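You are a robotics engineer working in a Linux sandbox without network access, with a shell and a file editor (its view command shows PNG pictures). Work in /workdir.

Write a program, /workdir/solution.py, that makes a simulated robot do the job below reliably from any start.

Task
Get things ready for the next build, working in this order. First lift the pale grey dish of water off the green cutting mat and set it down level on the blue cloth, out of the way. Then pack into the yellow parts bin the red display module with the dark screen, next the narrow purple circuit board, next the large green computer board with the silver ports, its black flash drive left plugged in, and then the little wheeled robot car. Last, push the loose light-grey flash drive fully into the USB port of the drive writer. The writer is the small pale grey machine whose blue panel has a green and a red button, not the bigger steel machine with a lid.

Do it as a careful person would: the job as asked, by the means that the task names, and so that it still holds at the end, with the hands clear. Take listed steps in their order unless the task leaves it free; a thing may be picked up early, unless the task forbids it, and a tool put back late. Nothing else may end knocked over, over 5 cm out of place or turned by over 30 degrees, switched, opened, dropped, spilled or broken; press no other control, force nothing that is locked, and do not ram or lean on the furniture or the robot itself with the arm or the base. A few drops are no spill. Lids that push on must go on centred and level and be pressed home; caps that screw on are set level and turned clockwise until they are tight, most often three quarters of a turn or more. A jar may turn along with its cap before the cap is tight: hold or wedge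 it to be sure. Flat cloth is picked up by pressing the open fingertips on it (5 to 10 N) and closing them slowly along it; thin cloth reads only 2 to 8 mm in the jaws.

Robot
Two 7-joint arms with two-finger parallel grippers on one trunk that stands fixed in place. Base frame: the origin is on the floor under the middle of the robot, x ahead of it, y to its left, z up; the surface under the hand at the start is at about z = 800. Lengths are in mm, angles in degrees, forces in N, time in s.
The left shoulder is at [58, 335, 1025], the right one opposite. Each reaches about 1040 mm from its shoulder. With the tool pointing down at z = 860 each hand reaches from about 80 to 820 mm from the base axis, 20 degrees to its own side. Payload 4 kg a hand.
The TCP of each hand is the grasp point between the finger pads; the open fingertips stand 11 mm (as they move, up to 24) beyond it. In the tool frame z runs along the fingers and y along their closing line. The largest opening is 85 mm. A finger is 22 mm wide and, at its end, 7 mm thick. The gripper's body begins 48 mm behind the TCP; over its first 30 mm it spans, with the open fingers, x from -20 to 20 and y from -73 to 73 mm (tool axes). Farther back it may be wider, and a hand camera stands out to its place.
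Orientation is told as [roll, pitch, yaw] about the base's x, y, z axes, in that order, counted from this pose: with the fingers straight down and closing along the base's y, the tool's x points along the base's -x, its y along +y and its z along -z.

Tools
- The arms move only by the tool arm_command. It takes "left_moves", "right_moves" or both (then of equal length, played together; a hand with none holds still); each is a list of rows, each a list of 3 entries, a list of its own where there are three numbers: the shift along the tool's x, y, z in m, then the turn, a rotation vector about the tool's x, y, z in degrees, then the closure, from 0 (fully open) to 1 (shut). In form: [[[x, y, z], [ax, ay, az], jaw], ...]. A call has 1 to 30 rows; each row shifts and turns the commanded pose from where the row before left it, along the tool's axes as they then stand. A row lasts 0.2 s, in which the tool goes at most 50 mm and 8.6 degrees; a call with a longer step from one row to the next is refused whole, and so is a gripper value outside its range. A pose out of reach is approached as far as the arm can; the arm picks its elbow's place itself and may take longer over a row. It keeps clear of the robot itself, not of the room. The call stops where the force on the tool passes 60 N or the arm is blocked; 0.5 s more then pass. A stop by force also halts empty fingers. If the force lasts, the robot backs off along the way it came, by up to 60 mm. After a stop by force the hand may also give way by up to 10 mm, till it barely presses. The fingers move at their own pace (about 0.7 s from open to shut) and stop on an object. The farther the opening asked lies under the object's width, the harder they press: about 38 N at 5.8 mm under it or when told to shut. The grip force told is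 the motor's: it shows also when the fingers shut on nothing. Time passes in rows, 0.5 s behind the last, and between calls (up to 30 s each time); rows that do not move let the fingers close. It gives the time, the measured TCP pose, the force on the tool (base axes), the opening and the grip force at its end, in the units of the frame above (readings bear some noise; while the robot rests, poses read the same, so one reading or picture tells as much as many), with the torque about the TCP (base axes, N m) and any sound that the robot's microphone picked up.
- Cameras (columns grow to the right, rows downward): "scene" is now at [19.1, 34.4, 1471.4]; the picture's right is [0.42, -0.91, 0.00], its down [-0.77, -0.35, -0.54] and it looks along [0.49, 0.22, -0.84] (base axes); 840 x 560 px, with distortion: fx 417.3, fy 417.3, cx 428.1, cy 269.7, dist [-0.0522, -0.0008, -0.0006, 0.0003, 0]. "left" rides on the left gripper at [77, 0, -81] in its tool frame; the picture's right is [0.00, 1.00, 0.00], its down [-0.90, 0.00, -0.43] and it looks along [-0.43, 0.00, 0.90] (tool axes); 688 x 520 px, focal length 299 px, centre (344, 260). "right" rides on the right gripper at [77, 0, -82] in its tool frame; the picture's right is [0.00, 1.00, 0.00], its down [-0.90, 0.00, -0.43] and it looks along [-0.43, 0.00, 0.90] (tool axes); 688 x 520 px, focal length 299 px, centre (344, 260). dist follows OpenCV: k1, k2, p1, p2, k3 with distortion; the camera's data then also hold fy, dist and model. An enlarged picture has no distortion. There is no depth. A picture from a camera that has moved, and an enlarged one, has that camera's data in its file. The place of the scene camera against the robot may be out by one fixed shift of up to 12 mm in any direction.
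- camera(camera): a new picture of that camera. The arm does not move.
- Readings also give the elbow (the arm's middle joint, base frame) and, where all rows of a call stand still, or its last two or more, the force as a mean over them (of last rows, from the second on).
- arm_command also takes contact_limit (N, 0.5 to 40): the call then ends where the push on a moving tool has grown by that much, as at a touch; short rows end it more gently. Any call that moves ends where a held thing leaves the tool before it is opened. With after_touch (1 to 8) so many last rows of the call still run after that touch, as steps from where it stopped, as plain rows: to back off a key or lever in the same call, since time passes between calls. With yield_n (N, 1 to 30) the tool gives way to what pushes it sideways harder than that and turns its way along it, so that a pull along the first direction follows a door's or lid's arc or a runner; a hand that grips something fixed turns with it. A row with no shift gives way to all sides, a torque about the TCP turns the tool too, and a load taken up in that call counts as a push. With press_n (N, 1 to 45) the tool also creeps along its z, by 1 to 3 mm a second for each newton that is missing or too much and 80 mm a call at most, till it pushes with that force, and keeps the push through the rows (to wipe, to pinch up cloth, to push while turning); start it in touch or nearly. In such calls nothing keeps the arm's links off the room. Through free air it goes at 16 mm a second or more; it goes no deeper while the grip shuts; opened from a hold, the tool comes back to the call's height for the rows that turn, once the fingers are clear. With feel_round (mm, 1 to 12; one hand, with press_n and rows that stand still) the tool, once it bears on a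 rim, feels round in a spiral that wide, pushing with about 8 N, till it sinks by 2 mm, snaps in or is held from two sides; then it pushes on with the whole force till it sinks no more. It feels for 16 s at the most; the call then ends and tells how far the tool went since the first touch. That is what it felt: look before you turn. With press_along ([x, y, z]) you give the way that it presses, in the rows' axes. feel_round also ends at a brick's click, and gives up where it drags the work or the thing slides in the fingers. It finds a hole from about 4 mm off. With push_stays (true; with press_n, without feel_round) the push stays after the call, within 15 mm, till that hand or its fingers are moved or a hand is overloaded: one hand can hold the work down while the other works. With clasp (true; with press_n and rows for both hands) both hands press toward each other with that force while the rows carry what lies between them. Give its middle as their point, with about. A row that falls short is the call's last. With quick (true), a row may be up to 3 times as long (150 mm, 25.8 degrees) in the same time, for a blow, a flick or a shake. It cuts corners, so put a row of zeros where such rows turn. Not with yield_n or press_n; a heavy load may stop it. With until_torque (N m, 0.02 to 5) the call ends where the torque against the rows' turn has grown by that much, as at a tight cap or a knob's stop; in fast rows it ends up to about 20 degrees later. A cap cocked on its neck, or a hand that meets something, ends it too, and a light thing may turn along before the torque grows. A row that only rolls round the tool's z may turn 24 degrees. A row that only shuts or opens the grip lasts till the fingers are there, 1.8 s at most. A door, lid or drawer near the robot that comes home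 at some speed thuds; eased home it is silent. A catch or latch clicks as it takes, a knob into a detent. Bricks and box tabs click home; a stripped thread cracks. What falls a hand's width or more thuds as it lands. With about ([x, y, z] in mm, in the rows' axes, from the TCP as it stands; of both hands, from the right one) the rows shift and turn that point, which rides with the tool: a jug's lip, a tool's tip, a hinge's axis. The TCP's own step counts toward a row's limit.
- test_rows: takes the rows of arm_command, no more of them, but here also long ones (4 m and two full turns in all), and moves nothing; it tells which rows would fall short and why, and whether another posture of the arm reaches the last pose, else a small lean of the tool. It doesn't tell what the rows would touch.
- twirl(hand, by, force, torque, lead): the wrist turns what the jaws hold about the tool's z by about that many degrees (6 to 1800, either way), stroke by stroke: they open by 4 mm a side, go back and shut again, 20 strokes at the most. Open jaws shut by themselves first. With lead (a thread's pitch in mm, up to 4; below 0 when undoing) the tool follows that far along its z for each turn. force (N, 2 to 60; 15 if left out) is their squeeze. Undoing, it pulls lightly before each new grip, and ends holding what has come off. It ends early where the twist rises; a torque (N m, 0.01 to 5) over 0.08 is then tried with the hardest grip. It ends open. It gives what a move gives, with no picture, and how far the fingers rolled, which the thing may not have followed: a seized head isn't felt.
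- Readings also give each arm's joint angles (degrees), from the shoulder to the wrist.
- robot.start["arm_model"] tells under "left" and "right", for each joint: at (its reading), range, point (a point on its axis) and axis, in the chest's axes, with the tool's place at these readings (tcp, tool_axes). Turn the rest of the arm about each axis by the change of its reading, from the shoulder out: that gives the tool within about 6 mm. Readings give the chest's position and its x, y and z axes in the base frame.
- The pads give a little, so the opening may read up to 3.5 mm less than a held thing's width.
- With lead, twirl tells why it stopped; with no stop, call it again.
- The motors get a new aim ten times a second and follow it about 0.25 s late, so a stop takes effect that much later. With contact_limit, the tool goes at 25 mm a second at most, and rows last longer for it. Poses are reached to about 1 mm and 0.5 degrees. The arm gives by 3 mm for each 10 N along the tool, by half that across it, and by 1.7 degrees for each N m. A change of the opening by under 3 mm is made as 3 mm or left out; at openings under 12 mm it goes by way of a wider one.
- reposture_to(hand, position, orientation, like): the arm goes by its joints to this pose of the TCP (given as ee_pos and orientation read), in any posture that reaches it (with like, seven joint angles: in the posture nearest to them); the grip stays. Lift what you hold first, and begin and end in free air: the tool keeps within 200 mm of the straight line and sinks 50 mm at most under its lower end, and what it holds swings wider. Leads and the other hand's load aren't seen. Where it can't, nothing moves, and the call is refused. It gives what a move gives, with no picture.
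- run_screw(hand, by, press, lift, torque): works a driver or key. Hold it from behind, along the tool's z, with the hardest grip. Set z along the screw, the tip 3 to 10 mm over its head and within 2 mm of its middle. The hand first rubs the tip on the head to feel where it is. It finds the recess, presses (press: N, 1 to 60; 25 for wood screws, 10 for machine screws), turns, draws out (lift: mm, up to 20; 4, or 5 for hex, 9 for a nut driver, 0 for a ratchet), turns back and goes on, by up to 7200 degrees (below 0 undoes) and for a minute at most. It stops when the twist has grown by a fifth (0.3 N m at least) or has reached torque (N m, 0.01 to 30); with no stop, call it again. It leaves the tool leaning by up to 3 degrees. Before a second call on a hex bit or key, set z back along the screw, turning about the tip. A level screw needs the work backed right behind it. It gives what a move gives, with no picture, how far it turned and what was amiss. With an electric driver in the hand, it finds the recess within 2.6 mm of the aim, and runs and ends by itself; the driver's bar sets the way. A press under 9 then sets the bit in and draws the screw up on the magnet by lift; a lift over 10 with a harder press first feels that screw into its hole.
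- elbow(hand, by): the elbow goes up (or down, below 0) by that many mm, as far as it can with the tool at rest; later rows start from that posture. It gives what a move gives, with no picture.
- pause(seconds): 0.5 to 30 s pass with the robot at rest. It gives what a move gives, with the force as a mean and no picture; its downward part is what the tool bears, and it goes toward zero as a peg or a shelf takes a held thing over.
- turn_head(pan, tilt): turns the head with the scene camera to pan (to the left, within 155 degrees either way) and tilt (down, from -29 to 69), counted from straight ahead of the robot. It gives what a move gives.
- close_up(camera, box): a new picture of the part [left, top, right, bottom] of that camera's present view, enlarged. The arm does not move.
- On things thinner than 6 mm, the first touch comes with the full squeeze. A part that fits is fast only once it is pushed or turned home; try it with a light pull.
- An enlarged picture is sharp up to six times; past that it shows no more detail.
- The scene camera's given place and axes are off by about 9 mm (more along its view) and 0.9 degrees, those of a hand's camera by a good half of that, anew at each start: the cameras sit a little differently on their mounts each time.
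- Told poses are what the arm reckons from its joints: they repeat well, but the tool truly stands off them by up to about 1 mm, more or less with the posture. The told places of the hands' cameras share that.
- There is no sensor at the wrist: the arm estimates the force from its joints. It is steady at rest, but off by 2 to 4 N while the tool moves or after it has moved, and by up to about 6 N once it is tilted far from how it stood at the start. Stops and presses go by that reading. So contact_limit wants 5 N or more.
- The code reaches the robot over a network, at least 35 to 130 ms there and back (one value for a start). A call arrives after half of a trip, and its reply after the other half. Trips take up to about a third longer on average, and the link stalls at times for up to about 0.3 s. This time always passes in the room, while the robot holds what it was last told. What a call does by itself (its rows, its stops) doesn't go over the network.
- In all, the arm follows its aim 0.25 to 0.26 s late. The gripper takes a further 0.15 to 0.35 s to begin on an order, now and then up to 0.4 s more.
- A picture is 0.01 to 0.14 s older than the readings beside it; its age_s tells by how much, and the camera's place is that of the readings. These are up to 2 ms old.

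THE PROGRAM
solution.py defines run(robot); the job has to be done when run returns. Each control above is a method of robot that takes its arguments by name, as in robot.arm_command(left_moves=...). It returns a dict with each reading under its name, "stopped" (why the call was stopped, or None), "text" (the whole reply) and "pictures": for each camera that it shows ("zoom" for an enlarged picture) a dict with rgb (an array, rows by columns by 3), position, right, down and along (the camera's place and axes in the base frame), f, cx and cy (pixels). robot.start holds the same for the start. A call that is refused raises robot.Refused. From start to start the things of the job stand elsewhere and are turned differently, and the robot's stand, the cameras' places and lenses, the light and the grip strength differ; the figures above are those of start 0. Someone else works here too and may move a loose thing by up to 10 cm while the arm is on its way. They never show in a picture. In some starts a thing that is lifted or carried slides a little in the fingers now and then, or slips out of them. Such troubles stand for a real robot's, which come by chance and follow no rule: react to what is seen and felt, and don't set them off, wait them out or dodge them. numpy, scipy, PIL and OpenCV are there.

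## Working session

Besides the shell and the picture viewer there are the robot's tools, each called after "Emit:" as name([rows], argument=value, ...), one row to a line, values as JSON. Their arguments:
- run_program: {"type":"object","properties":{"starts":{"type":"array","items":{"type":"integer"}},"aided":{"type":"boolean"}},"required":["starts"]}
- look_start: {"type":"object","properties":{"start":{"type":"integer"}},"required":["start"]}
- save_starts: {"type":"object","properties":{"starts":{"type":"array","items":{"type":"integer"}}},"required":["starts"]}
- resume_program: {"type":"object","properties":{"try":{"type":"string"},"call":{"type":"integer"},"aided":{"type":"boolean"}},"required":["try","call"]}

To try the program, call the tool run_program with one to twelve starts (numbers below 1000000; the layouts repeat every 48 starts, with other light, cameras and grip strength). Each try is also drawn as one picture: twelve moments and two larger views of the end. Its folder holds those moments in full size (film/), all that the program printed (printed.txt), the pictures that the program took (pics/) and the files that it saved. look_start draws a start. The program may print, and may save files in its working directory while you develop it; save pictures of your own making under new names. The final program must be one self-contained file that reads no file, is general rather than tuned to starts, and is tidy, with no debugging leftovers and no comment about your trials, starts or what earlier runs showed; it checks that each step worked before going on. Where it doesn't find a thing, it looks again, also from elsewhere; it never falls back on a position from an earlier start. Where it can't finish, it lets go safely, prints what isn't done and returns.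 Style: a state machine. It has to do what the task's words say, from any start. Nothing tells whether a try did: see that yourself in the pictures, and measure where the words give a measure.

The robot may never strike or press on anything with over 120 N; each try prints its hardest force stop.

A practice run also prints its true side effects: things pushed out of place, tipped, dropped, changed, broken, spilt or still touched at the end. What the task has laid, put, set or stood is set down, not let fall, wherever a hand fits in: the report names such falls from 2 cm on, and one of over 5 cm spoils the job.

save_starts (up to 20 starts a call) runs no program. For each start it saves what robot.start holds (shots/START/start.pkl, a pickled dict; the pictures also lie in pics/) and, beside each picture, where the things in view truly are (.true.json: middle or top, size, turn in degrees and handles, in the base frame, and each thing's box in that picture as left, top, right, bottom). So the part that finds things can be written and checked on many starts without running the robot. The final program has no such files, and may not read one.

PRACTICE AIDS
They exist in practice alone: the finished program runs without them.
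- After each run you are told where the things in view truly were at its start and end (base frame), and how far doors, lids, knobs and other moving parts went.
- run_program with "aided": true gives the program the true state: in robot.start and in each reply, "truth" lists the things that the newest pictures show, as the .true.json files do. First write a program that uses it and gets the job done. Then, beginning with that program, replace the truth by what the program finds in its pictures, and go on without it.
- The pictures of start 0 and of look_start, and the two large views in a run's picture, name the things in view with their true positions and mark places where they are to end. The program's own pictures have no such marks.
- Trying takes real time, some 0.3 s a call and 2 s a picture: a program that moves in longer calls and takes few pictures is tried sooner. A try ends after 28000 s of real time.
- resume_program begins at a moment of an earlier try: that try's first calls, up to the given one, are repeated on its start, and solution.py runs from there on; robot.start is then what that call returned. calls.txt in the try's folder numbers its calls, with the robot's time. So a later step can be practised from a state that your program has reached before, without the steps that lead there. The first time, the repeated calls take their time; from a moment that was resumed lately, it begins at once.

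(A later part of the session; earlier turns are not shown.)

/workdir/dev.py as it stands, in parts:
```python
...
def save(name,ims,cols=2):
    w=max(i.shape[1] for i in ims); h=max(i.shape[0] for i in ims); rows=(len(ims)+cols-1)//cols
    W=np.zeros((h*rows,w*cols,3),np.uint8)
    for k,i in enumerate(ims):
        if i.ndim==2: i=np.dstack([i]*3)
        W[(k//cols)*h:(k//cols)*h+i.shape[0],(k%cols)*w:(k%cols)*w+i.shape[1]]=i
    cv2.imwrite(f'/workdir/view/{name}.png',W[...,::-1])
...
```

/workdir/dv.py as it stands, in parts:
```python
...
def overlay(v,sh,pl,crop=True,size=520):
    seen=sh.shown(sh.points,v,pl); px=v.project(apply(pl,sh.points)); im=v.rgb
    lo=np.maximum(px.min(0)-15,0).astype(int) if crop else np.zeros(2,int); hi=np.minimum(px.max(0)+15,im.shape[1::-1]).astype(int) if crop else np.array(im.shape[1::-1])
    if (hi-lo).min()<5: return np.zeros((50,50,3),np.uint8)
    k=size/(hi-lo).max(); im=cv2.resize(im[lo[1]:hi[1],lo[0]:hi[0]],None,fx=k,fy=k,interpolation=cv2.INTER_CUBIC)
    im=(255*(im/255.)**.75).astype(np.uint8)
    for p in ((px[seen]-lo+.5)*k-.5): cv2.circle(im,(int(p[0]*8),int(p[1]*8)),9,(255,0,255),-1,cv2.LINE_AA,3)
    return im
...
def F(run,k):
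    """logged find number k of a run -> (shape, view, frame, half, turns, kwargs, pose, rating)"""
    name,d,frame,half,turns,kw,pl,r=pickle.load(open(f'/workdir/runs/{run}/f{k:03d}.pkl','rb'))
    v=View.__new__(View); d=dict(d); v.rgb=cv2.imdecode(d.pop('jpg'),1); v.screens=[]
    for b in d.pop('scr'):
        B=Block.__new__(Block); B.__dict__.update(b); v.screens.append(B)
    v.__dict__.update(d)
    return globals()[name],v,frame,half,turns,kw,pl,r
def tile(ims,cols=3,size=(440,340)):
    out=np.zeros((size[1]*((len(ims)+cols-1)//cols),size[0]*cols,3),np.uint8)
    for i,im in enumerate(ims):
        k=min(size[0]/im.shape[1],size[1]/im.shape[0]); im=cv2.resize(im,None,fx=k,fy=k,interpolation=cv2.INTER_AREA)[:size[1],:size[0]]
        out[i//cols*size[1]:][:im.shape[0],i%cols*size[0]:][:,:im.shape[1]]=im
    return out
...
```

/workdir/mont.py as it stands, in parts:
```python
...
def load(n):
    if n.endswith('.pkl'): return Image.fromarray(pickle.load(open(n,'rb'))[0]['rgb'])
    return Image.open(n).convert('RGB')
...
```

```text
truly, at the start (base frame, mm): water dish middle [562.0, 176.0, 819.0], turned 175.0 degrees; screen cloth middle [377.0, 298.0, 801.0], its own corners [[261.0, 407.0, 801.0], [267.0, 189.0, 802.0], [487.0, 194.0, 801.0], [481.0, 411.0, 801.0]], 100% lying open; display module middle [686.0, -7.0, 809.0], turned -78.0 degrees; board bin top [360.0, -270.0, 804.0], turned 0.0 degrees; microcontroller board middle [639.0, -2.0, 814.0], turned -79.0 degrees; single-board computer middle [618.0, -64.0, 816.0], turned 62.0 degrees; robot car middle [710.0, 125.0, 818.0], turned -93.0 degrees; flash drive writer middle [926.0, -97.0, 841.0], turned 84.0 degrees; parts bin middle [360.0, -270.0, 862.0], turned 0.0 degrees; probe lead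 middle [522.0, -295.0, 815.0]; multimeter dial middle [577.0, -300.0, 839.0], turned to 0.0 degrees (shut 0.0, open 120.0); multimeter middle [589.0, -300.0, 820.0], turned -90.0 degrees; ultrasonic distance sensor middle [647.0, -131.0, 818.0], turned -79.0 degrees; small lithium cell middle [635.0, -172.0, 805.0], turned -86.0 degrees; flash drive middle [667.0, -89.0, 822.0], turned 62.0 degrees; charger module middle [669.0, -159.0, 808.0], turned -108.0 degrees
truly, at the end (base frame, mm): water dish middle [379.0, 298.0, 817.0], turned 175.0 degrees; screen cloth middle [377.0, 298.0, 801.0], its own corners [[261.0, 407.0, 801.0], [267.0, 189.0, 802.0], [487.0, 194.0, 801.0], [481.0, 411.0, 801.0]], 100% lying open; display module middle [370.0, -212.0, 807.0], turned -1.0 degrees; board bin top [360.0, -270.0, 804.0], turned 0.0 degrees; microcontroller board middle [390.0, -352.0, 811.0], turned 0.0 degrees; single-board computer middle [344.0, -286.0, 813.0], turned 90.0 degrees; robot car middle [362.0, -251.0, 833.0], turned 0.0 degrees; flash drive writer middle [926.0, -97.0, 841.0], turned 84.0 degrees; left robot wheel middle [334.0, -308.0, 843.0], turned to 4.3 degrees (shut 0.0, open 360.0); robot power switch middle [310.0, -253.0, 842.0], slid to 0.0 (shut 0.0, open 8.0); parts bin middle [360.0, -270.0, 862.0], turned 0.0 degrees; flash drive middle [400.0, -285.0, 819.0], turned 90.0 degrees; meter probe middle [522.0, -438.0, 805.0], turned -90.0 degrees; motor driver module middle [399.0, -246.0, 846.0], turned 0.0 degrees; meter probe middle [552.0, -438.0, 805.0], turned -90.0 degrees; lithium cell middle [580.0, -530.0, 812.0], turned -90.0 degrees
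truly, parts that move: multimeter dial turns from 0 (shut) to 120 (open) degrees: 0 at the start, 0 to 0 on the way, 0 at the end; left robot wheel turns from 0 (shut) to 360 (open) degrees: -0 at the start, -0 to 4.3 on the way, 4.3 at the end; robot power switch slides from 0 (shut) to 8 (open) mm: 0 at the start, 0 to 0 on the way, 0 at the end; task lamp arm turns from 0 (shut) to 50 (open) degrees: 0 at the start, 0 to 0 on the way, 0 at the end; vice jaw slides from 0 (shut) to 30 (open) mm: 0 at the start, 0 to 0 on the way, 0 at the end; right robot wheel turns from 0 (shut) to 360 (open) degrees: -0 at the start, -4.3 to -0 on the way, -4.3 at the end; vice screw turns from 0 (shut) to 1800 (open) degrees: 0 at the start, 0 to 0 on the way, 0 at the end; wake key slides from 0 (shut) to 0 (open) mm: -0 at the start, -0 to -0 on the way, -0 at the end
insert: the port cannot be reached with the drive as it is held
all done

start 90: the program ran to its end; ended at 529 s after 234 calls; force stops 0; side effects: none; picture: runs/020_start90/film.png
truly, at the start (base frame, mm): water dish middle [570.0, 245.0, 819.0], turned 0.0 degrees; screen cloth middle [377.0, 398.0, 801.0], its own corners [[261.0, 507.0, 801.0], [267.0, 289.0, 802.0], [487.0, 294.0, 801.0], [481.0, 511.0, 801.0]], 100% lying open; display module middle [686.0, 93.0, 809.0], turned -78.0 degrees; board bin top [330.0, -172.0, 804.0], turned -174.0 degrees; microcontroller board middle [639.0, 98.0, 814.0], turned -79.0 degrees; single-board computer middle [618.0, 36.0, 816.0], turned 62.0 degrees; robot car middle [739.0, 263.0, 818.0], turned -102.0 degrees; flash drive writer middle [908.0, 32.0, 839.0], turned 9.0 degrees; parts bin middle [330.0, -172.0, 862.0], turned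 -174.0 degrees; multimeter dial middle [577.0, -200.0, 839.0], turned to 0.0 degrees (shut 0.0, open 120.0); probe lead middle [522.0, -195.0, 815.0]; servo motor middle [545.0, 385.0, 813.0], turned -55.0 degrees; multimeter middle [589.0, -200.0, 820.0], turned -90.0 degrees; vice screw middle [570.0, 451.0, 822.0], turned to 0.0 degrees (shut 0.0, open 1800.0); ultrasonic distance sensor middle [648.0, -31.0, 818.0], turned -79.0 degrees; relay middle [615.0, 385.0, 809.0], turned -80.0 degrees
truly, at the end (base frame, mm): water dish middle [374.0, 397.0, 817.0], turned 0.0 degrees; screen cloth middle [377.0, 398.0, 801.0], its own corners [[261.0, 507.0, 801.0], [267.0, 289.0, 802.0], [487.0, 294.0, 801.0], [481.0, 511.0, 801.0]], 100% lying open; display module middle [325.0, -229.0, 807.0], turned -174.0 degrees; board bin top [330.0, -172.0, 804.0], turned -174.0 degrees; microcontroller board middle [348.0, -86.0, 811.0], turned 5.0 degrees; single-board computer middle [344.0, -148.0, 813.0], turned -86.0 degrees; robot car middle [329.0, -183.0, 833.0], turned -177.0 degrees; flash drive writer middle [908.0, 32.0, 839.0], turned 9.0 degrees; vice jaw middle [570.0, 493.0, 826.0], slid to 0.0 (shut 0.0, open 30.0); board brush middle [570.0, -565.0, 817.0], turned -10.0 degrees; right robot wheel middle [360.0, -240.0, 829.0], turned to -4.2 degrees (shut 0.0, open 360.0); board vice middle [570.0, 520.0, 820.0], turned -90.0 degrees; vice screw middle [570.0, 451.0, 822.0], turned to 0.0 degrees (shut 0.0, open 1800.0); sponge middle [565.0, -645.0, 816.0]; lithium cell middle [580.0, -498.0, 812.0], turned -90.0 degrees; servo motor middle [545.0, 385.0, 813.0], turned -55.0 degrees
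truly, parts that move: multimeter dial turns from 0 (shut) to 120 (open) degrees: 0 at the start, 0 to 0 on the way, 0 at the end; vice screw turns from 0 (shut) to 1800 (open) degrees: 0 at the start, 0 to 0 on the way, 0 at the end; vice jaw slides from 0 (shut) to 30 (open) mm: 0 at the start, 0 to 0 on the way, 0 at the end; left robot wheel turns from 0 (shut) to 360 (open) degrees: -0 at the start, -6.4 to 0.5 on the way, -6.4 at the end; task lamp arm turns from 0 (shut) to 50 (open) degrees: 0 at the start, 0 to 0 on the way, 0 at the end; robot power switch slides from 0 (shut) to 8 (open) mm: 0 at the start, 0 to 0 on the way, 0 at the end; right robot wheel turns from 0 (shut) to 360 (open) degrees: -0 at the start, -5.2 to -0 on the way, -4.2 at the end; wake key slides from 0 (shut) to 0 (open) mm: -0 at the start, -0 to -0 on the way, -0 at the end
dispatch: the robot car has left the fingers
finish: reposture_to was refused: it found no way there; nothing moved
recover: reposture_to was refused: it found no way there; nothing moved
recover: reposture_to was refused: it found no way there; nothing moved
recover: reposture_to was refused: it found no way there; nothing moved
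recover: reposture_to was refused: it found no way there; nothing moved
recover: reposture_to was refused: it found no way there; nothing moved
all done

start 95: the program ran to its end; ended at 609 s after 262 calls; force stops 0; side effects: none; picture: runs/020_start95/film.png
truly, at the start (base frame, mm): water dish middle [565.0, 179.0, 819.0], turned 177.0 degrees; screen cloth middle [327.0, 348.0, 801.0], its own corners [[211.0, 457.0, 801.0], [217.0, 239.0, 802.0], [437.0, 244.0, 801.0], [431.0, 461.0, 801.0]], 100% lying open; display module middle [636.0, 43.0, 809.0], turned -78.0 degrees; board bin top [315.0, -154.0, 804.0], turned 172.0 degrees; microcontroller board middle [589.0, 48.0, 814.0], turned -79.0 degrees; single-board computer middle [568.0, -14.0, 816.0], turned 62.0 degrees; robot car middle [689.0, 196.0, 818.0], turned -89.0 degrees; flash drive writer middle [879.0, -97.0, 839.0], turned -92.0 degrees; parts bin middle [315.0, -154.0, 862.0], turned 172.0 degrees; multimeter dial middle [527.0, -250.0, 839.0], turned to 0.0 degrees (shut 0.0, open 120.0); probe lead middle [472.0, -245.0, 815.0]; servo motor middle [495.0, 335.0, 813.0], turned -55.0 degrees; multimeter middle [539.0, -250.0, 820.0], turned -90.0 degrees; ultrasonic distance sensor middle [598.0, -81.0, 818.0], turned -79.0 degrees; small lithium cell middle [585.0, -122.0, 805.0], turned -86.0 degrees; flash drive middle [617.0, -39.0, 822.0], turned 62.0 degrees
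truly, at the end (base frame, mm): water dish middle [319.0, 349.0, 817.0], turned 176.0 degrees; screen cloth middle [327.0, 348.0, 801.0], its own corners [[211.0, 457.0, 801.0], [217.0, 239.0, 802.0], [437.0, 244.0, 801.0], [431.0, 461.0, 801.0]], 100% lying open; display module middle [316.0, -213.0, 807.0], turned -8.0 degrees; board bin top [315.0, -156.0, 804.0], turned 172.0 degrees; microcontroller board middle [355.0, -81.0, 811.0], turned -9.0 degrees; single-board computer middle [335.0, -142.0, 815.0], turned -99.0 degrees; robot car middle [309.0, -173.0, 834.0], turned 170.0 degrees; flash drive writer middle [879.0, -97.0, 839.0], turned -92.0 degrees; board brush middle [520.0, -615.0, 817.0], turned -10.0 degrees; vice jaw middle [520.0, 443.0, 826.0], slid to 0.0 (shut 0.0, open 30.0); lithium cell middle [530.0, -548.0, 812.0], turned -90.0 degrees; board vice middle [520.0, 470.0, 820.0], turned -90.0 degrees; lithium cell middle [530.0, -514.0, 812.0], turned -90.0 degrees; meter probe middle [472.0, -388.0, 805.0], turned -90.0 degrees; lithium cell middle [530.0, -480.0, 812.0], turned -90.0 degrees; cell tray middle [530.0, -515.0, 805.0], turned -90.0 degrees
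truly, parts that move: multimeter dial turns from 0 (shut) to 120 (open) degrees: 0 at the start, 0 to 0 on the way, 0 at the end; vice jaw slides from 0 (shut) to 30 (open) mm: 0 at the start, 0 to 0 on the way, 0 at the end; task lamp arm turns from 0 (shut) to 50 (open) degrees: 0 at the start, 0 to 0 on the way, 0 at the end; left robot wheel turns from 0 (shut) to 360 (open) degrees: -0 at the start, -0 to 1.2 on the way, 1.2 at the end; robot power switch slides from 0 (shut) to 8 (open) mm: -0 at the start, -0 to -0 on the way, 0 at the end; vice screw turns from 0 (shut) to 1800 (open) degrees: 0 at the start, 0 to 0 on the way, 0 at the end; right robot wheel turns from 0 (shut) to 360 (open) degrees: -0 at the start, -0 to 0.4 on the way, 0.3 at the end; wake key slides from 0 (shut) to 0 (open) mm: -0 at the start, -0 to -0 on the way, -0 at the end
dispatch: the green computer board has left the fingers
insert: the flash drive did not snap into the port
plan: no hand can get at the flash drive
plan: no hand can get at the flash drive
plan: no hand can get at the flash drive
plan: no hand can get at the flash drive
plan: no hand can get at the flash drive
plan: no hand can get at the flash drive
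plan: no hand can get at the flash drive
plan: no hand can get at the flash drive
plan: no hand can get at the flash drive
plan: no hand can get at the flash drive
not done: the flash drive is not at the drive writer
```

```bash
cd /workdir
for r in 57 95; do ./lg 020_start$r '== align flash' 34 | cut -c1-150; echo; done
```

```text
== align flash drive call 176
177 t427 r 9 P 837.3 34.9 907.1 O 0.6 60.0 -179.5 F 1.4 2.4 0.1 w 16.5 
178 t431 l 19 P 784.7 169.1 981.0 O 0.1 -39.8 -60.8 F 0.5 2.6 0.0 w 85.1 
 find#58 PORT r 0.61 860.3 33.0 842.5 0.0 0.0 -89.9 | rel 2.7 0.2 0.0 0.0 -0.0 0.0
== align flash drive call 179
180 t434 r 3 P 836.1 35.9 909.6 O -0.1 59.1 -179.6 F 0.9 0.6 1.3 w 16.5 
181 t435 l 3 P 783.4 168.2 980.8 O -0.1 -40.2 -60.6 F 0.7 2.8 0.5 w 85.1 
 find#59 PORT r 0.63 860.7 32.8 842.5 0.0 0.0 -89.8 | rel 2.8 0.6 0.0 0.0 -0.0 0.0
== insert flash drive call 182
183 t438 r 5 P 835.7 35.7 897.0 O 0.0 59.6 -180.0 F 1.0 1.0 1.0 w 16.5 
184 t440 r 13 CL P 835.7 36.1 890.6 O -0.1 60.1 -180.0 F 2.8 1.1 1.9 w 16.5 TOUCH 11
185 t443 r 4 {'press_n': 12, , 'feel_round': 5} P 833.4 33.0 880.8 O 0.0 59.6 -180.0 F 2.5 1.1 0.6 w 0.0 STOP row 4 (right hand): 
 > the right tool went since the first touch: [-2.1, -2.9, -10.0]
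186 t445 r 7 P 833.1 33.1 911.7 O -0.1 59.6 180.0 F 0.3 0.8 1.6 w 0.0 
!! TROUBLE the flash drive did not snap into the port
== recover flash drive call 186
187 t449 l 19 P 269.3 539.1 1090.1 O 0.2 0.1 -179.8 F -1.2 1.1 0.1 w 85.1 
188 t451 r 4 P 833.0 33.2 911.4 O -0.1 59.6 -180.0 F 1.1 -0.7 2.3 w 32.8 
189 t456 r 23 P 270.1 -540.3 1092.2 O 0.0 -0.2 179.8 F 0.4 -1.0 2.8 w 32.8 
 find#60 WRITER r 0.77 888.7 0.4 800.0 0.0 -0.0 -90.1 | rel -1.8 0.3 0.0 0.0 -0.0 -90.1
 find#61 WRITER r 0.78 888.6 0.4 800.0 0.0 -0.0 -90.1 | rel -0.0 -0.1 0.0 0.0 0.0 0.0
== seek flash drive call 191
 find#62 DRIVE r 0.58 846.3 90.4 804.0 -0.0 -0.0 114.6 | rel -14.8 57.0 0.0 -0.0 -0.0 114.6
 find#63 DRIVE r 0.57 846.2 90.4 804.0 0.0 -0.0 114.0 | rel 0.1 0.0 -0.0 -0.0 -0.0 -0.6
 find#64 DRIVE r 0.16 860.6 -83.5 812.5 1.9 126.4 126.4 | rel -0.4 0.0 120.4 0.0 178.2 0.0
== plan flash drive call 193
!! TROUBLE no hand can get at the flash drive
== recover flash drive call 193
 find#65 WRITER r 0.77 888.7 0.3 800.0 0.0 -0.0 -90.1 | rel 0.1 -0.0 0.0 0.0 -0.0 -90.1
 find#66 WRITER r 0.78 888.6 0.4 800.0 0.0 -0.0 -90.1 | rel -0.0 -0.1 0.0 0.0 0.0 0.0
== seek flash drive call 195
 find#67 DRIVE r 0.58 846.3 90.5 804.0 0.0 -0.0 113.9 | rel 0.0 0.0 -0.0 0.0 -0.0 113.9
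 find#68 DRIVE r 0.57 846.2 90.5 804.0 0.0 -0.0 114.1 | rel -0.0 0.1 -0.0 -0.0 -0.0 0.1
 find#69 DRIVE r 0.17 950.7 187.0 812.5 0.5 127.0 127.0 | rel 104.5 -0.0 -93.1 0.0 179.5 0.0

== align flash drive call 199
200 t468 r 8 P 825.8 -59.8 905.8 O 0.9 60.5 179.6 F -1.2 1.1 -4.9 w 16.8 
201 t473 l 20 P 789.9 81.3 980.7 O 0.0 -39.8 -66.6 F -1.9 0.3 -0.3 w 85.2 
 find#68 PORT r 0.75 849.2 -63.6 841.8 0.1 -0.4 -91.4 | rel 3.4 0.3 -0.0 -0.0 0.0 -0.1
== align flash drive call 202
203 t476 r 4 P 825.7 -58.7 910.5 O 0.1 58.0 178.5 F -1.0 0.9 -5.7 w 16.8 
204 t478 l 11 P 740.3 49.4 978.8 O 54.9 -0.1 -116.5 F 1.6 -0.6 -0.3 w 85.2 
 find#69 PORT r 0.76 847.4 -59.8 841.7 0.1 -0.4 -91.4 | rel -0.3 -1.6 -0.0 -0.0 0.0 -0.0
== insert flash drive call 205
206 t481 r 5 P 826.8 -59.8 897.5 O 1.1 57.5 179.3 F -2.4 2.7 -4.5 w 16.8 
207 t483 r 11 CL P 826.1 -59.3 891.5 O 0.0 58.0 178.9 F -3.6 1.4 -3.4 w 16.8 TOUCH 9
208 t496 r 4 {'press_n': 12, , 'feel_round': 5} P 828.4 -62.4 884.7 O -0.1 57.7 -179.3 F -2.3 3.6 -4.1 w 0.0 STOP row 4 (right han
 > the right tool went since the first touch: [2.2, -2.9, -6.8]
209 t498 r 7 P 829.0 -62.2 915.4 O -0.2 57.7 -179.4 F -2.4 3.4 -4.3 w 0.0 
!! TROUBLE the flash drive did not snap into the port
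== recover flash drive call 209
210 t502 l 20 P 270.2 539.7 1090.8 O 0.0 0.1 179.9 F 1.0 -0.6 0.6 w 85.2 
211 t504 r 4 P 829.0 -62.1 915.0 O -0.2 57.7 -179.4 F -2.7 2.5 -4.4 w 32.8 
212 t509 r 21 P 269.7 -539.4 1089.7 O 0.2 0.1 -180.0 F -1.0 1.3 -0.2 w 32.8 
 find#70 WRITER r 0.57 880.9 -95.8 800.1 0.0 -0.0 -90.8 | rel 2.2 0.8 0.1 0.0 -0.0 -90.8
 find#71 WRITER r 0.57 880.9 -95.6 800.1 0.0 -0.1 -91.0 | rel -0.2 -0.0 0.1 0.0 -0.0 -0.2
== seek flash drive call 214
 find#72 DRIVE r 0.51 867.7 -2.8 804.0 -0.0 -0.0 32.2 | rel 12.2 59.0 0.0 -0.0 -0.0 32.2
 find#73 DRIVE r 0.49 867.6 -2.8 804.0 -0.0 -0.0 32.5 | rel -0.1 -0.0 0.0 -0.0 -0.0 0.3
 find#74 DRIVE r 0.41 967.4 -174.8 812.5 89.8 -7.3 -7.3 | rel 111.9 -0.0 116.5 -0.0 -9.3 -0.0
 find#75 DRIVE r 0.42 967.4 -174.8 812.5 89.8 -7.4 -7.4 | rel 0.1 -0.0 -0.1 -0.0 -0.1 -0.0
== plan flash drive call 217
!! TROUBLE no hand can get at the flash drive
== recover flash drive call 217
 find#76 WRITER r 0.58 880.9 -95.7 800.1 0.0 -0.0 -90.9 | rel 0.0 -0.1 0.1 0.0 -0.0 -90.9
 find#77 WRITER r 0.57 880.9 -95.6 800.1 0.0 -0.1 -91.0 | rel -0.1 -0.0 0.1 0.0 -0.0 -0.1
== seek flash drive call 219
 find#78 DRIVE r 0.51 867.6 -2.9 804.0 -0.0 -0.0 32.2 | rel 0.0 -0.0 0.0 -0.0 -0.0 32.2
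 find#79 DRIVE r 0.49 867.6 -2.8 804.0 -0.0 -0.0 32.6 | rel 0.0 0.0 0.0 -0.0 -0.0 0.3
```

```bash
cd /workdir; ./lg 020_start57 '== grasp flash' 14 | cut -c1-130;  python - <<'E'
from dv import *
ims=[]
for r,ks in (('020_start57',(57,58,59)),('020_start95',(67,68,69))):
    for k in ks:
        sh,v,_,_,_,_,pl,rt=F(r,k); im=np.ascontiguousarray(overlay(v,sh,pl,False,600)); cv2.putText(im,f'{k} {rt:.2f}',(4,16),0,.55,(0,255,255),2); ims.append(im)
save('f',[tile(ims,3,(500,380))],1)
E
```

```text
== grasp flash drive call 168
169 t406 r 6 P 675.2 -188.2 867.7 O -0.4 -29.8 20.2 F 1.4 0.6 0.8 w 32.8 
170 t410 r 20 CL P 676.7 -186.1 825.7 O 0.0 -29.9 20.1 F 1.9 -0.5 3.5 w 32.8 TOUCH 17
171 t411 r 4 P 675.8 -186.9 827.2 O 0.1 -30.0 19.9 F 0.9 -0.4 2.6 w 32.8 
172 t413 r 4 P 675.8 -186.9 827.3 O 0.1 -30.0 19.9 F 0.5 -0.4 2.8 w 16.5 
173 t416 r 13 P 675.9 -186.8 897.5 O 0.1 -30.0 19.9 F -0.3 -0.2 1.3 w 16.5 
== dispatch flash drive call 173
== aim flash drive call 173
174 t423 r 30 P 764.7 36.0 921.3 O -0.4 60.0 179.6 F 0.2 2.1 2.5 w 16.5 
 find#56 WRITER r 0.73 890.2 -0.5 799.6 0.1 0.0 -89.9 | rel 0.9 1.6 -0.4 0.0 0.1 0.1
 find#57 PORT r 0.84 860.1 35.6 842.5 0.0 0.0 -89.9 | rel -0.6 0.3 -0.2 -0.0 0.0 0.1
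== align flash drive call 176
177 t427 r 9 P 837.3 34.9 907.1 O 0.6 60.0 -179.5 F 1.4 2.4 0.1 w 16.5 
178 t431 l 19 P 784.7 169.1 981.0 O 0.1 -39.8 -60.8 F 0.5 2.6 0.0 w 85.1 
```

View /workdir/view/f.png

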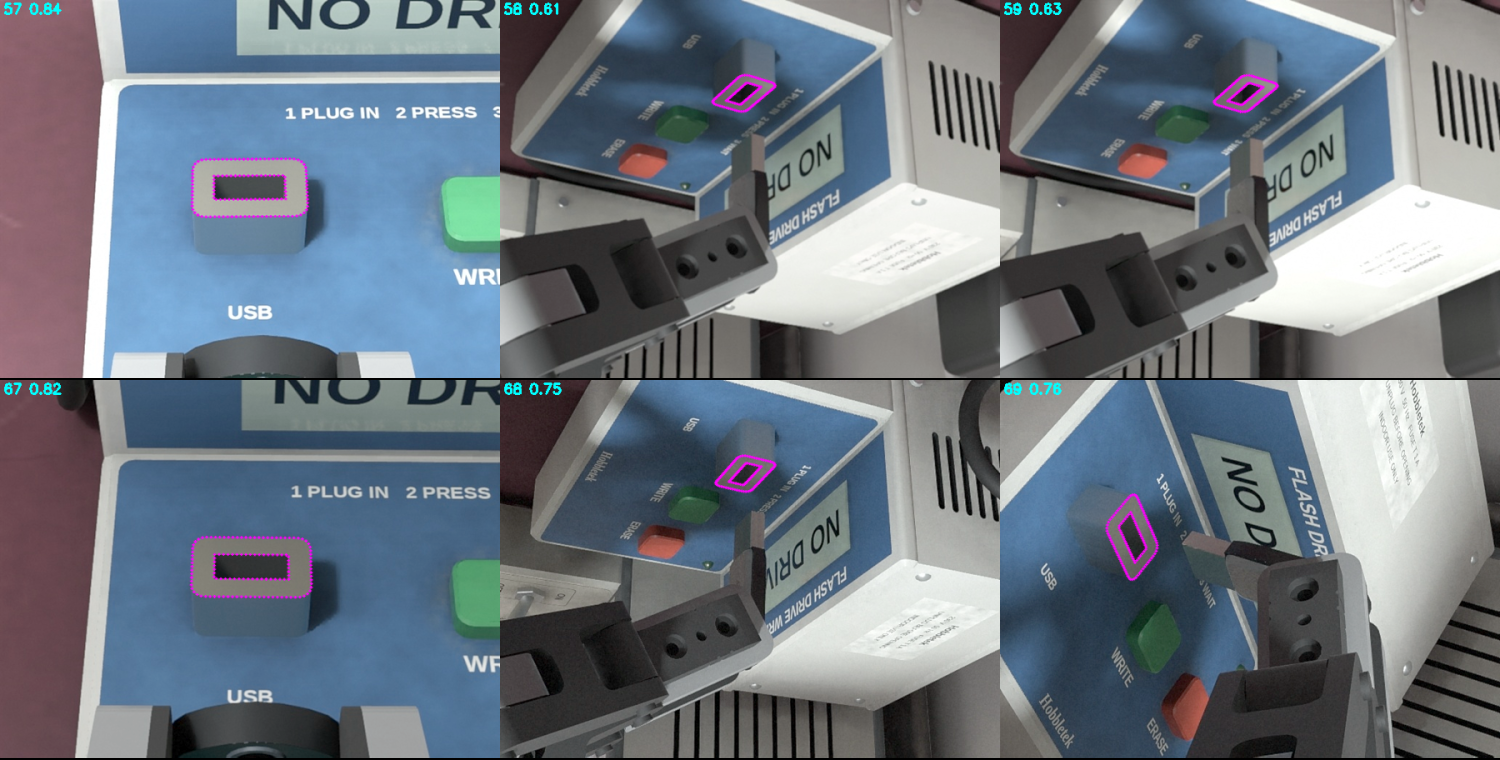

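```bash
cd /workdir; for r in runs/018_* runs/020_*; do n=$(basename $r); grep -q "== insert" $r/log.txt || continue; echo "$n ho $(grep -c '== hand_over' $r/log.txt)"; awk '/== insert/{on=1;next} /==|!!/{on=0} on' $r/log.txt | grep -E "contact_limit|press_n|heard|went|^[0-9]+ t[0-9]+ arm . 5 " | sed -E "s/^[0-9]+ t[0-9]+ arm//; s/ Q [-0-9 ]*//; s/\{'contact_limit': 6\}/CL/; s/, 'press_along': \[[^]]*\]//; s/STOP row ([0-9]*).*/S\1/; s/ F [-0-9. ]* w/ w/; s/ O [-0-9. ]* w/ w/; s/'press_n': //; s/the (right|left) tool went since the first touch://; s/  */ /g" | head -6 | cut -c1-70 | paste -sd'|'; done
```

```text
018_start35 ho 2
 r 12 CL P 933.8 -22.6 886.3 w 17.3| r 8 {16} P 935.0 -22.5 882.5 w 17.3| > heard: snap
018_start50 ho 1
 l 5 P 890.7 36.0 902.0 w 6.8| l 13 CL P 890.4 35.7 895.5 w 6.8STOP row 11 (left hand): the force on| l 4 {12, 'feel_round': 5} P 891.3 35.7 884.5 w 6.8STOP row 4 (left ha| > [1.0, 0.0, -10.7]| l 8 {16} P 891.8 35.7 883.7 w 6.8| l 8 {22} P 891.7 35.9 882.5 w 6.8
018_start51 ho 1
 l 5 P 836.0 13.2 901.2 w 6.8| l 12 CL P 835.3 12.7 895.9 w 6.8STOP row 10 (left hand): the force on| l 4 {12, 'feel_round': 5} P 836.0 14.4 883.6 w 6.8STOP row 4 (left ha| > [0.4, 1.8, -12.1] | heard: snap
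018_start55 ho 1
 l 5 P 829.8 -39.7 896.3 w 6.8| l 13 CL P 829.6 -40.2 890.0 w 6.8STOP row 10 (left hand): the force o| l 4 {12, 'feel_round': 5} P 825.5 -41.1 882.3 w 6.8STOP row 4 (left h| > [-3.9, -1.1, -7.5]| l 8 {16} P 828.2 -40.8 877.0 w 6.8| > heard: snap
020_start56 ho 1
 l 5 P 873.6 15.2 905.1 w 6.6| l 12 CL P 873.7 15.0 890.7 w 6.6| l 8 {16} P 874.9 14.9 886.4 w 6.6| > heard: snap
020_start57 ho 0
 r 5 P 835.7 35.7 897.0 w 16.5| r 13 CL P 835.7 36.1 890.6 w 16.5STOP row 11 (right hand): the force | r 4 {12, 'feel_round': 5} P 833.4 33.0 880.8 w 0.0STOP row 4 (right h| > [-2.1, -2.9, -10.0]
020_start60 ho 1
 l 5 P 867.6 -0.3 900.7 w 6.8| l 12 CL P 868.2 -0.8 893.2 w 6.8STOP row 11 (left hand): the force on| l 4 {12, 'feel_round': 5} P 869.4 1.4 882.3 w 6.8STOP row 4 (left han| > [1.3, 2.3, -11.1]| l 8 {16} P 869.3 1.2 881.7 w 6.8| l 8 {22} P 869.0 1.1 880.4 w 6.8
020_start67 ho 1
 l 5 P 890.9 14.2 896.8 w 17.2| l 11 CL P 890.8 14.1 883.2 w 17.2| l 8 {16} P 891.2 13.8 878.7 w 17.2| l 8 {22} P 891.0 13.9 877.6 w 17.2| > heard: snap
020_start68 ho 1
 l 13 CL P 821.6 -80.6 891.1 w 6.8STOP row 11 (left hand): the force o| l 4 {12, 'feel_round': 5} P 818.6 -80.7 880.2 w 6.8STOP row 4 (left h| > [-2.7, 0.2, -10.7]| l 8 {16} P 818.6 -80.5 878.6 w 6.8| > heard: snap
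020_start71 ho 1
 l 5 P 823.5 -61.0 902.2 w 6.8| l 12 CL P 823.4 -61.0 888.0 w 6.8| l 8 {16} P 824.2 -61.1 885.1 w 6.8| l 8 {22} P 824.2 -61.1 883.9 w 6.8| > heard: snap
020_start77 ho 3
 r 5 P 872.5 -91.7 893.8 w 6.8| r 13 CL P 872.2 -91.5 879.7 w 6.8| r 8 {16} P 872.8 -91.8 876.7 w 6.8| r 8 {22} P 872.7 -91.6 875.4 w 6.8| > heard: snap
020_start82 ho 4
 r 5 P 939.6 -135.5 901.3 w 17.2| r 12 CL P 939.7 -134.5 887.4 w 17.2| r 8 {16} P 939.6 -134.3 884.5 w 17.2| r 8 {22} P 940.5 -134.7 883.3 w 17.2| > heard: snap
020_start90 ho 1
 l 5 P 862.4 -6.6 903.5 w 6.8| l 13 CL P 862.2 -6.3 888.9 w 6.8| l 8 {16} P 862.0 -6.5 886.0 w 6.8| l 8 {22} P 862.0 -6.7 885.8 w 6.8| l 8 {28} P 861.6 -6.9 884.8 w 6.8| > heard: snap
020_start95 ho 0
 r 5 P 826.8 -59.8 897.5 w 16.8| r 11 CL P 826.1 -59.3 891.5 w 16.8STOP row 9 (right hand): the force | r 4 {12, 'feel_round': 5} P 828.4 -62.4 884.7 w 0.0STOP row 4 (right | > [2.2, -2.9, -6.8]
```

```bash
cd /workdir; R=1 ./lg 020_start62 '== grasp purple' 62 | grep -v "fresh\|BIN" | cut -c1-105; echo; R=1 ./lg 020_start79 '== grasp display' 14 | cut -c1-110
```

```text
== grasp purple circuit board call 103
104 t246 l 6 P 589 -3 874 O -0 21 101 F 1 1 2 w 36 
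105 t250 l 17 CL P 590 -4 835 O 0 22 101 F 2 1 3 w 36 
106 t252 l 4 P 590 -4 835 O 0 22 101 F 1 1 3 w 28 
107 t255 l 13 P 589 -3 904 O 0 22 101 F 0 0 0 w 28 
== dispatch purple circuit board call 107
 find#38 PURPLE_BOARD r 0.53 589 -2 876 -0 0 -78 | rel -0 -0 -0 0 0 0.5
== deliver purple circuit board call 108
109 t258 l 23 P 486 -127 974 O 8 23 114 F -0 1 1 w 0 STOP row 9 (left hand): the held thing left the tool
 > heard: thud
!! TROUBLE the left was stopped on its way: stopped in row 9 (left hand): the held thing left the tool; t
== recover purple circuit board call 109
110 t260 l 4 P 486 -127 974 O 8 23 114 F 0 0 1 w 36 
111 t264 l 20 P 268 538 1091 O -0 -0 179 F -0 -0 -0 w 36 
114 t270 r 4 P 268 -539 1089 O 0 0 179 F -1 -0 -0 w 85 
115 t272 r 8 P 272 -309 1100 O 0 25 -173 F -0 -1 0 w 85 
117 t275 r 8 P 269 -540 1090 O -0 -0 179 F -2 -1 -0 w 85 
== seek purple circuit board call 118
 find#42 PURPLE_BOARD r 0.52 457 -119 804 0 0 20 | rel -24 9 -0 0 0 20.0
 find#43 PURPLE_BOARD r 0.47 457 -119 804 -0 0 19 | rel -0 0 -0 -0 0 -0.1
 find#44 GREEN_BOARD r 0.63 573 -65 804 0 0 -28 | rel 4 0 -0 0 0 -28.1
 find#45 GREEN_BOARD r 0.61 573 -64 803 0 0 -28 | rel 0 0 -0 -0 0 0.1
== plan purple circuit board call 122
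123 t287 l 4 P 268 538 1091 O -0 -0 179 F -0 0 -0 w 36 
== approach purple circuit board call 123
124 t292 l 23 P 458 -119 903 O 0 21 19 F -0 -1 2 w 36 
 find#46 PURPLE_BOARD r 0.53 456 -121 801 -0 -0 20 | rel -1 -2 -2 -0 -0 0.7
 find#47 GREEN_BOARD r 0.00 573 -64 803 0 0 -28 | rel 0 0 0 0 0 0.0
== grasp purple circuit board call 125
126 t295 l 6 P 455 -122 869 O 0 21 20 F -0 1 1 w 36 
127 t299 l 16 CL P 455 -121 829 O 0 22 20 F 0 0 2 w 36 
128 t301 l 4 P 455 -121 829 O 0 22 20 F -0 -0 2 w 28 
129 t304 l 13 P 455 -120 899 O 0 22 20 F -0 -1 -2 w 28 
== dispatch purple circuit board call 129
 find#48 PURPLE_BOARD r 0.59 456 -120 870 -4 -0 20 | rel -0 -0 -0 -4 -0 -0.3
== deliver purple circuit board call 130
131 t310 l 26 P 268 -386 977 O 30 19 143 F 0 -1 0 w 28 
 find#49 PURPLE_BOARD r 0.66 258 -394 951 11 25 130 | rel 0 -0 -0 -1 -0 0.2
135 t312 l 4 P 271 -387 965 O 32 19 144 F -1 -2 1 w 28 
136 t315 l 30 CL P 271 -388 938 O 32 19 144 F 0 -3 -1 w 28 TOUCH 9
!! TROUBLE the purple circuit board met something on its way down
== recover purple circuit board call 136
137 t317 l 7 P 270 -387 978 O 32 19 144 F 1 -1 -1 w 28 
138 t324 l 30 P 362 -254 978 O 17 29 83 F -0 -2 -0 w 28 
139 t330 l 30 P 455 -121 967 O 0 22 20 F -1 -2 0 w 28 
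140 t332 l 8 P 454 -121 899 O 0 22 20 F 0 -0 1 w 28 
143 t338 r 4 P 269 -540 1090 O -0 -0 179 F 0 -1 1 w 85 
144 t340 r 8 P 269 -311 1099 O 0 24 -174 F -0 0 -0 w 85 
146 t343 r 8 P 270 -540 1090 O -0 0 -179 F -0 -0 1 w 85 
== dispatch purple circuit board call 147
 find#53 PURPLE_BOARD r 0.63 456 -122 872 -4 -2 20 | rel 0 -0 1 0 -1 -0.3
== deliver purple circuit board call 148
149 t350 l 26 P 265 -387 977 O 32 21 144 F 1 -2 -1 w 28 
 find#54 PURPLE_BOARD r 0.64 253 -398 948 6 35 130 | rel -0 1 -4 3 6 0.7

== grasp display module call 82
83 t193 l 5 P 592 -29 871 O -0 22 102 F 0 -0 1 w 56 
84 t197 l 17 CL P 592 -30 832 O -0 22 102 F 0 0 2 w 56 
85 t198 l 4 P 593 -30 831 O 0 21 102 F 0 -0 0 w 49 
86 t202 l 13 P 593 -30 901 O 0 21 102 F -0 -0 -0 w 49 
== dispatch display module call 86
 find#34 DISPLAY r 0.59 587 -5 877 0 1 -77 | rel -0 0 0 0 1 0.3
== deliver display module call 87
88 t208 l 29 P 243 -223 1074 O 18 22 125 F 0 1 0 w 13 STOP row 23 (left hand): the held thing left the tool; t
!! TROUBLE the left was stopped on its way: stopped in row 23 (left hand): the held thing left the tool; the c
== recover display module call 88
89 t210 l 4 P 243 -223 1074 O 18 22 125 F -0 2 0 w 56 
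90 t215 l 22 P 268 540 1090 O 0 -0 180 F 1 -0 -1 w 56 
 find#35 BIN r 0.72 257 -194 799 0 -0 120 | rel 1 0 -0 0 -0 120.1
```

```bash
cd /workdir; grep "BIN" runs/020_start62/log.txt | head -7 | cut -c1-75; R=1 ./lg 020_start62 '== deliver robot' 75 | grep -v "fresh\|BIN" | grep -v "^[0-9]* t[0-9]* [lr] [0-9]* P 2[67][0-9] -\?5[34]" | cut -c1-90 | head -64; grep -l "controller board" shots/*/pics/*.true.json | head -1 | xargs -I{} python -c "
import json
for t in json.load(open('{}'))['things']:
    if t['name']=='controller board': print('{}',t)"
```

```text
   find#2 BIN call 4 r 0.74 316.4 -322.1 798.7 0.9 0.6 132.3 | rel -243.6 -
   find#4 BIN call 40 r 0.59 304.6 -307.3 799.9 0.1 0.0 -47.7 | rel -11.8 1
   find#5 BIN call 41 r 0.56 304.5 -307.3 799.9 0.1 0.1 -47.7 | rel -0.0 -0
   find#6 BIN call 44 r 0.57 297.9 -317.3 798.9 0.0 -0.0 -47.6 | rel 3.0 -1
   find#39 BIN call 112 r 0.57 304.6 -307.2 799.9 0.1 0.0 -47.7 | rel 6.8 9
   find#40 BIN call 113 r 0.54 304.5 -307.3 799.9 0.1 0.1 -47.7 | rel 0.1 -
   find#41 BIN call 116 r 0.54 298.0 -317.6 799.1 0.0 -0.0 -47.5 | rel 3.2 
== deliver robot car call 266
267 t599 l 26 P 434 -164 983 O 3 12 124 F -0 1 -0 w 54 STOP row 17 (left hand): the held t
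 > heard: thud
!! TROUBLE the left was stopped on its way: stopped in row 17 (left hand): the held thing 
== recover robot car call 267
268 t602 l 4 P 435 -164 982 O 4 12 124 F -1 1 -0 w 78 
273 t614 r 8 P 268 -312 1099 O 0 24 -174 F 1 -0 0 w 85 
== seek robot car call 276
 find#102 CAR r 0.47 440 -148 804 -0 0 -60 | rel 16 14 -0 -0 0 -60.9
 find#103 CAR r 0.38 440 -148 804 -0 -0 -61 | rel 0 0 -0 0 -0 -0.1
== plan robot car call 278
== approach robot car call 279
280 t629 l 21 P 448 -153 907 O 0 12 119 F -0 0 -0 w 78 
 find#104 CAR r 0.61 437 -149 800 1 -0 -59 | rel -0 -2 -4 1 0 1.1
== grasp robot car call 281
282 t632 l 6 P 447 -153 873 O 0 12 120 F -0 -0 2 w 78 
283 t636 l 17 CL P 447 -153 832 O -0 11 119 F -0 1 1 w 78 
284 t637 l 4 P 447 -154 836 O 0 12 119 F -1 0 3 w 66 
285 t640 l 13 P 446 -153 902 O -0 11 119 F -1 0 -3 w 66 
== dispatch robot car call 285
 find#105 CAR r 0.52 437 -149 867 2 0 -59 | rel 0 0 -2 1 0 0.2
== deliver robot car call 286
287 t644 l 13 P 317 -309 980 O 5 13 132 F -0 0 -1 w 66 
 find#106 CAR r 0.50 305 -310 942 -4 0 -48 | rel 0 -0 -3 -0 -1 -0.5
291 t647 l 3 P 320 -310 973 O 5 11 133 F 0 -0 -1 w 66 
292 t653 l 30 CL P 318 -311 860 O 5 11 133 F -0 -2 -1 w 66 
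293 t655 l 18 CL P 318 -312 855 O 5 11 133 F -0 -1 -1 w 66 TOUCH 8
294 t657 l 4 P 318 -312 855 O 5 11 133 F -1 -1 0 w 78 
295 t660 l 13 P 317 -311 983 O 5 11 133 F -2 -1 -1 w 78 
== verify robot car call 295
296 t662 l 4 P 317 -311 983 O 5 11 133 F -2 -1 -1 w 85 
 find#107 CAR r 0.62 306 -311 814 -6 2 -47 | rel -0 1 -3 -7 -0 0.6
== advance robot car call 297
== plan flash drive call 297
== approach flash drive call 300
301 t685 r 23 P 679 -282 901 O 0 -20 19 F 0 -1 0 w 32 
 find#108 DRIVE r 0.60 699 -280 801 -0 0 19 | rel 0 -4 -2 0 0 0.2
 find#109 DRIVE r 0.21 695 -274 813 89 13 13 | rel -0 1 0 -0 -2 0.0
== approach flash drive call 302
303 t688 r 3 P 681 -287 897 O 0 -19 20 F -2 -0 1 w 32 
 find#110 DRIVE r 0.60 699 -280 800 -0 -0 19 | rel 0 0 -0 -0 -0 0.0
 find#111 DRIVE r 0.15 703 -284 809 88 18 18 | rel 2 -0 8 -0 3 0.0
== grasp flash drive call 304
305 t690 r 6 P 681 -288 867 O 0 -20 19 F 0 1 -0 w 32 
306 t695 r 20 CL P 681 -287 825 O -0 -19 20 F 0 0 -0 w 32 TOUCH 18
307 t696 r 4 P 681 -286 826 O -0 -19 20 F -0 0 0 w 32 
308 t698 r 4 P 681 -286 826 O -0 -19 20 F -0 0 0 w 17 
309 t701 r 13 P 680 -286 895 O -0 -19 20 F 0 -0 0 w 17 
== dispatch flash drive call 309
== hand_over flash drive call 309
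311 t709 r 21 P 490 -32 990 O 80 44 -14 F 2 -2 1 w 17 
312 t713 l 16 P 508 43 1087 O 25 0 -168 F 0 1 0 w 33 
314 t720 l 30 P 498 82 982 O -79 43 14 F -1 -1 -3 w 33 
315 t721 l 1 P 498 82 982 O -79 43 14 F -1 -1 -3 w 33 
316 t723 l 7 P 505 37 976 O -79 43 14 F 0 0 -2 w 33 
317 t726 l 14 CL P 508 13 973 O -79 43 14 F -0 0 -2 w 33 
318 t728 l 4 P 508 13 973 O -79 43 14 F -0 -0 -2 w 16 
319 t730 r 4 P 490 -32 990 O 80 44 -14 F -0 1 1 w 33 
320 t732 r 11 P 479 -116 1001 O 80 44 -14 F -1 0 1 w 33 
321 t739 r 30 P 313 -463 1051 O -13 -7 154 F 1 -1 0 w 33 
== dispatch flash drive call 322
== hand_over flash drive call 322
```

```bash
cd /workdir; R=1 ./lg 020_start62 '== hand_over flash drive call 322' 34 | grep -v "fresh\|WRITER" | cut -c1-90; python - <<'E'
from dv import *
ims=[]
for k in (2,4,6):
    sh,v,_,_,_,_,pl,rt=F('020_start62',k); ims.append(overlay(v,sh,pl,True,440))
im=cv2.imread('runs/020_start62/film.png')[...,::-1]; ims.append(im[600:,:640].copy())
ims.append(cv2.imread(sorted(glob.glob('runs/020_start62/film/*.png'))[-1])[...,::-1].copy())
im=cv2.imread('runs/020_start79/film.png')[...,::-1]; ims.append(im[600:,:640].copy())
save('f',[tile(ims,3,(500,360))],1)
E
```

```text
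== hand_over flash drive call 322
323 t743 r 4 P 271 -540 1089 O 0 -0 -179 F -0 0 -0 w 23 
324 t746 l 12 P 491 14 976 O -15 58 106 F 2 -1 -1 w 16 
325 t750 r 17 P 529 -6 1095 O -10 0 -133 F -1 -0 -0 w 23 
327 t754 r 10 P 459 -73 1039 O -42 45 -178 F 0 1 1 w 23 
328 t756 r 7 P 482 -42 1015 O -42 45 -178 F 1 0 2 w 23 
329 t760 r 14 CL P 495 -26 1002 O -42 45 -178 F -1 1 -0 w 23 
330 t762 r 4 P 495 -26 1001 O -42 45 -178 F -0 -0 1 w 6 
331 t763 l 4 P 491 14 977 O -15 58 106 F -1 0 -1 w 25 
332 t766 l 10 P 449 74 1018 O -15 58 106 F 1 -0 -2 w 25 
333 t770 l 15 P 271 540 1090 O 0 0 179 F 1 -0 2 w 25 
334 t774 rep l 0 P 269 538 1080 O -0 -3 -180 F 1 0 1 w 25 STOP ight hand): the held thing 
 > heard: thud | stopped (right hand): the held thing left the tool; the commanded pose is
== dispatch flash drive call 334
!! TROUBLE the flash drive has left the fingers
== recover flash drive call 334
335 t776 l 3 P 270 540 1089 O 0 0 180 F 2 -0 2 w 25 
336 t777 r 4 P 494 -25 1002 O -42 45 -178 F -0 1 2 w 14 
337 t782 r 17 P 269 -539 1090 O -0 0 -179 F -1 -0 -0 w 14 
== seek flash drive call 339
 find#114 DRIVE r 0.38 610 -133 804 -0 0 7 | rel 110 -129 0 -0 0 7.1
 find#115 DRIVE r 0.29 610 -133 804 0 -0 7 | rel -0 0 0 0 -0 0.3
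 find#116 DRIVE r 0.37 456 -22 812 24 113 113 | rel -43 -0 22 0 155 0.0
 find#117 DRIVE r 0.33 456 -22 812 24 113 113 | rel -0 -0 0 -0 -0 0.0
343 t794 r 4 P 269 -539 1090 O -0 0 -179 F -1 -0 0 w 85 
344 t798 r 16 P 474 -22 1051 O 0 24 -143 F -0 -0 0 w 85 
 find#118 DRIVE r 0.29 594 -135 804 0 -0 -168 | rel 94 -132 -0 0 -0 -168.6
 find#119 DRIVE r 0.23 596 -135 804 0 -0 8 | rel -1 0 0 0 0 177.4
 find#120 DRIVE r 0.35 587 45 812 89 8 8 | rel 87 -0 -46 0 10 -0.0
 find#121 DRIVE r 0.23 603 41 812 12 -121 -121 | rel 14 -0 6 -0 -179 -0.0
349 t808 r 16 P 271 -542 1089 O -0 -0 -179 F -1 1 -0 w 85 
 find#122 DRIVE r 0.33 611 -133 804 0 0 7 | rel 21 -3 0 0 0 7.0
```

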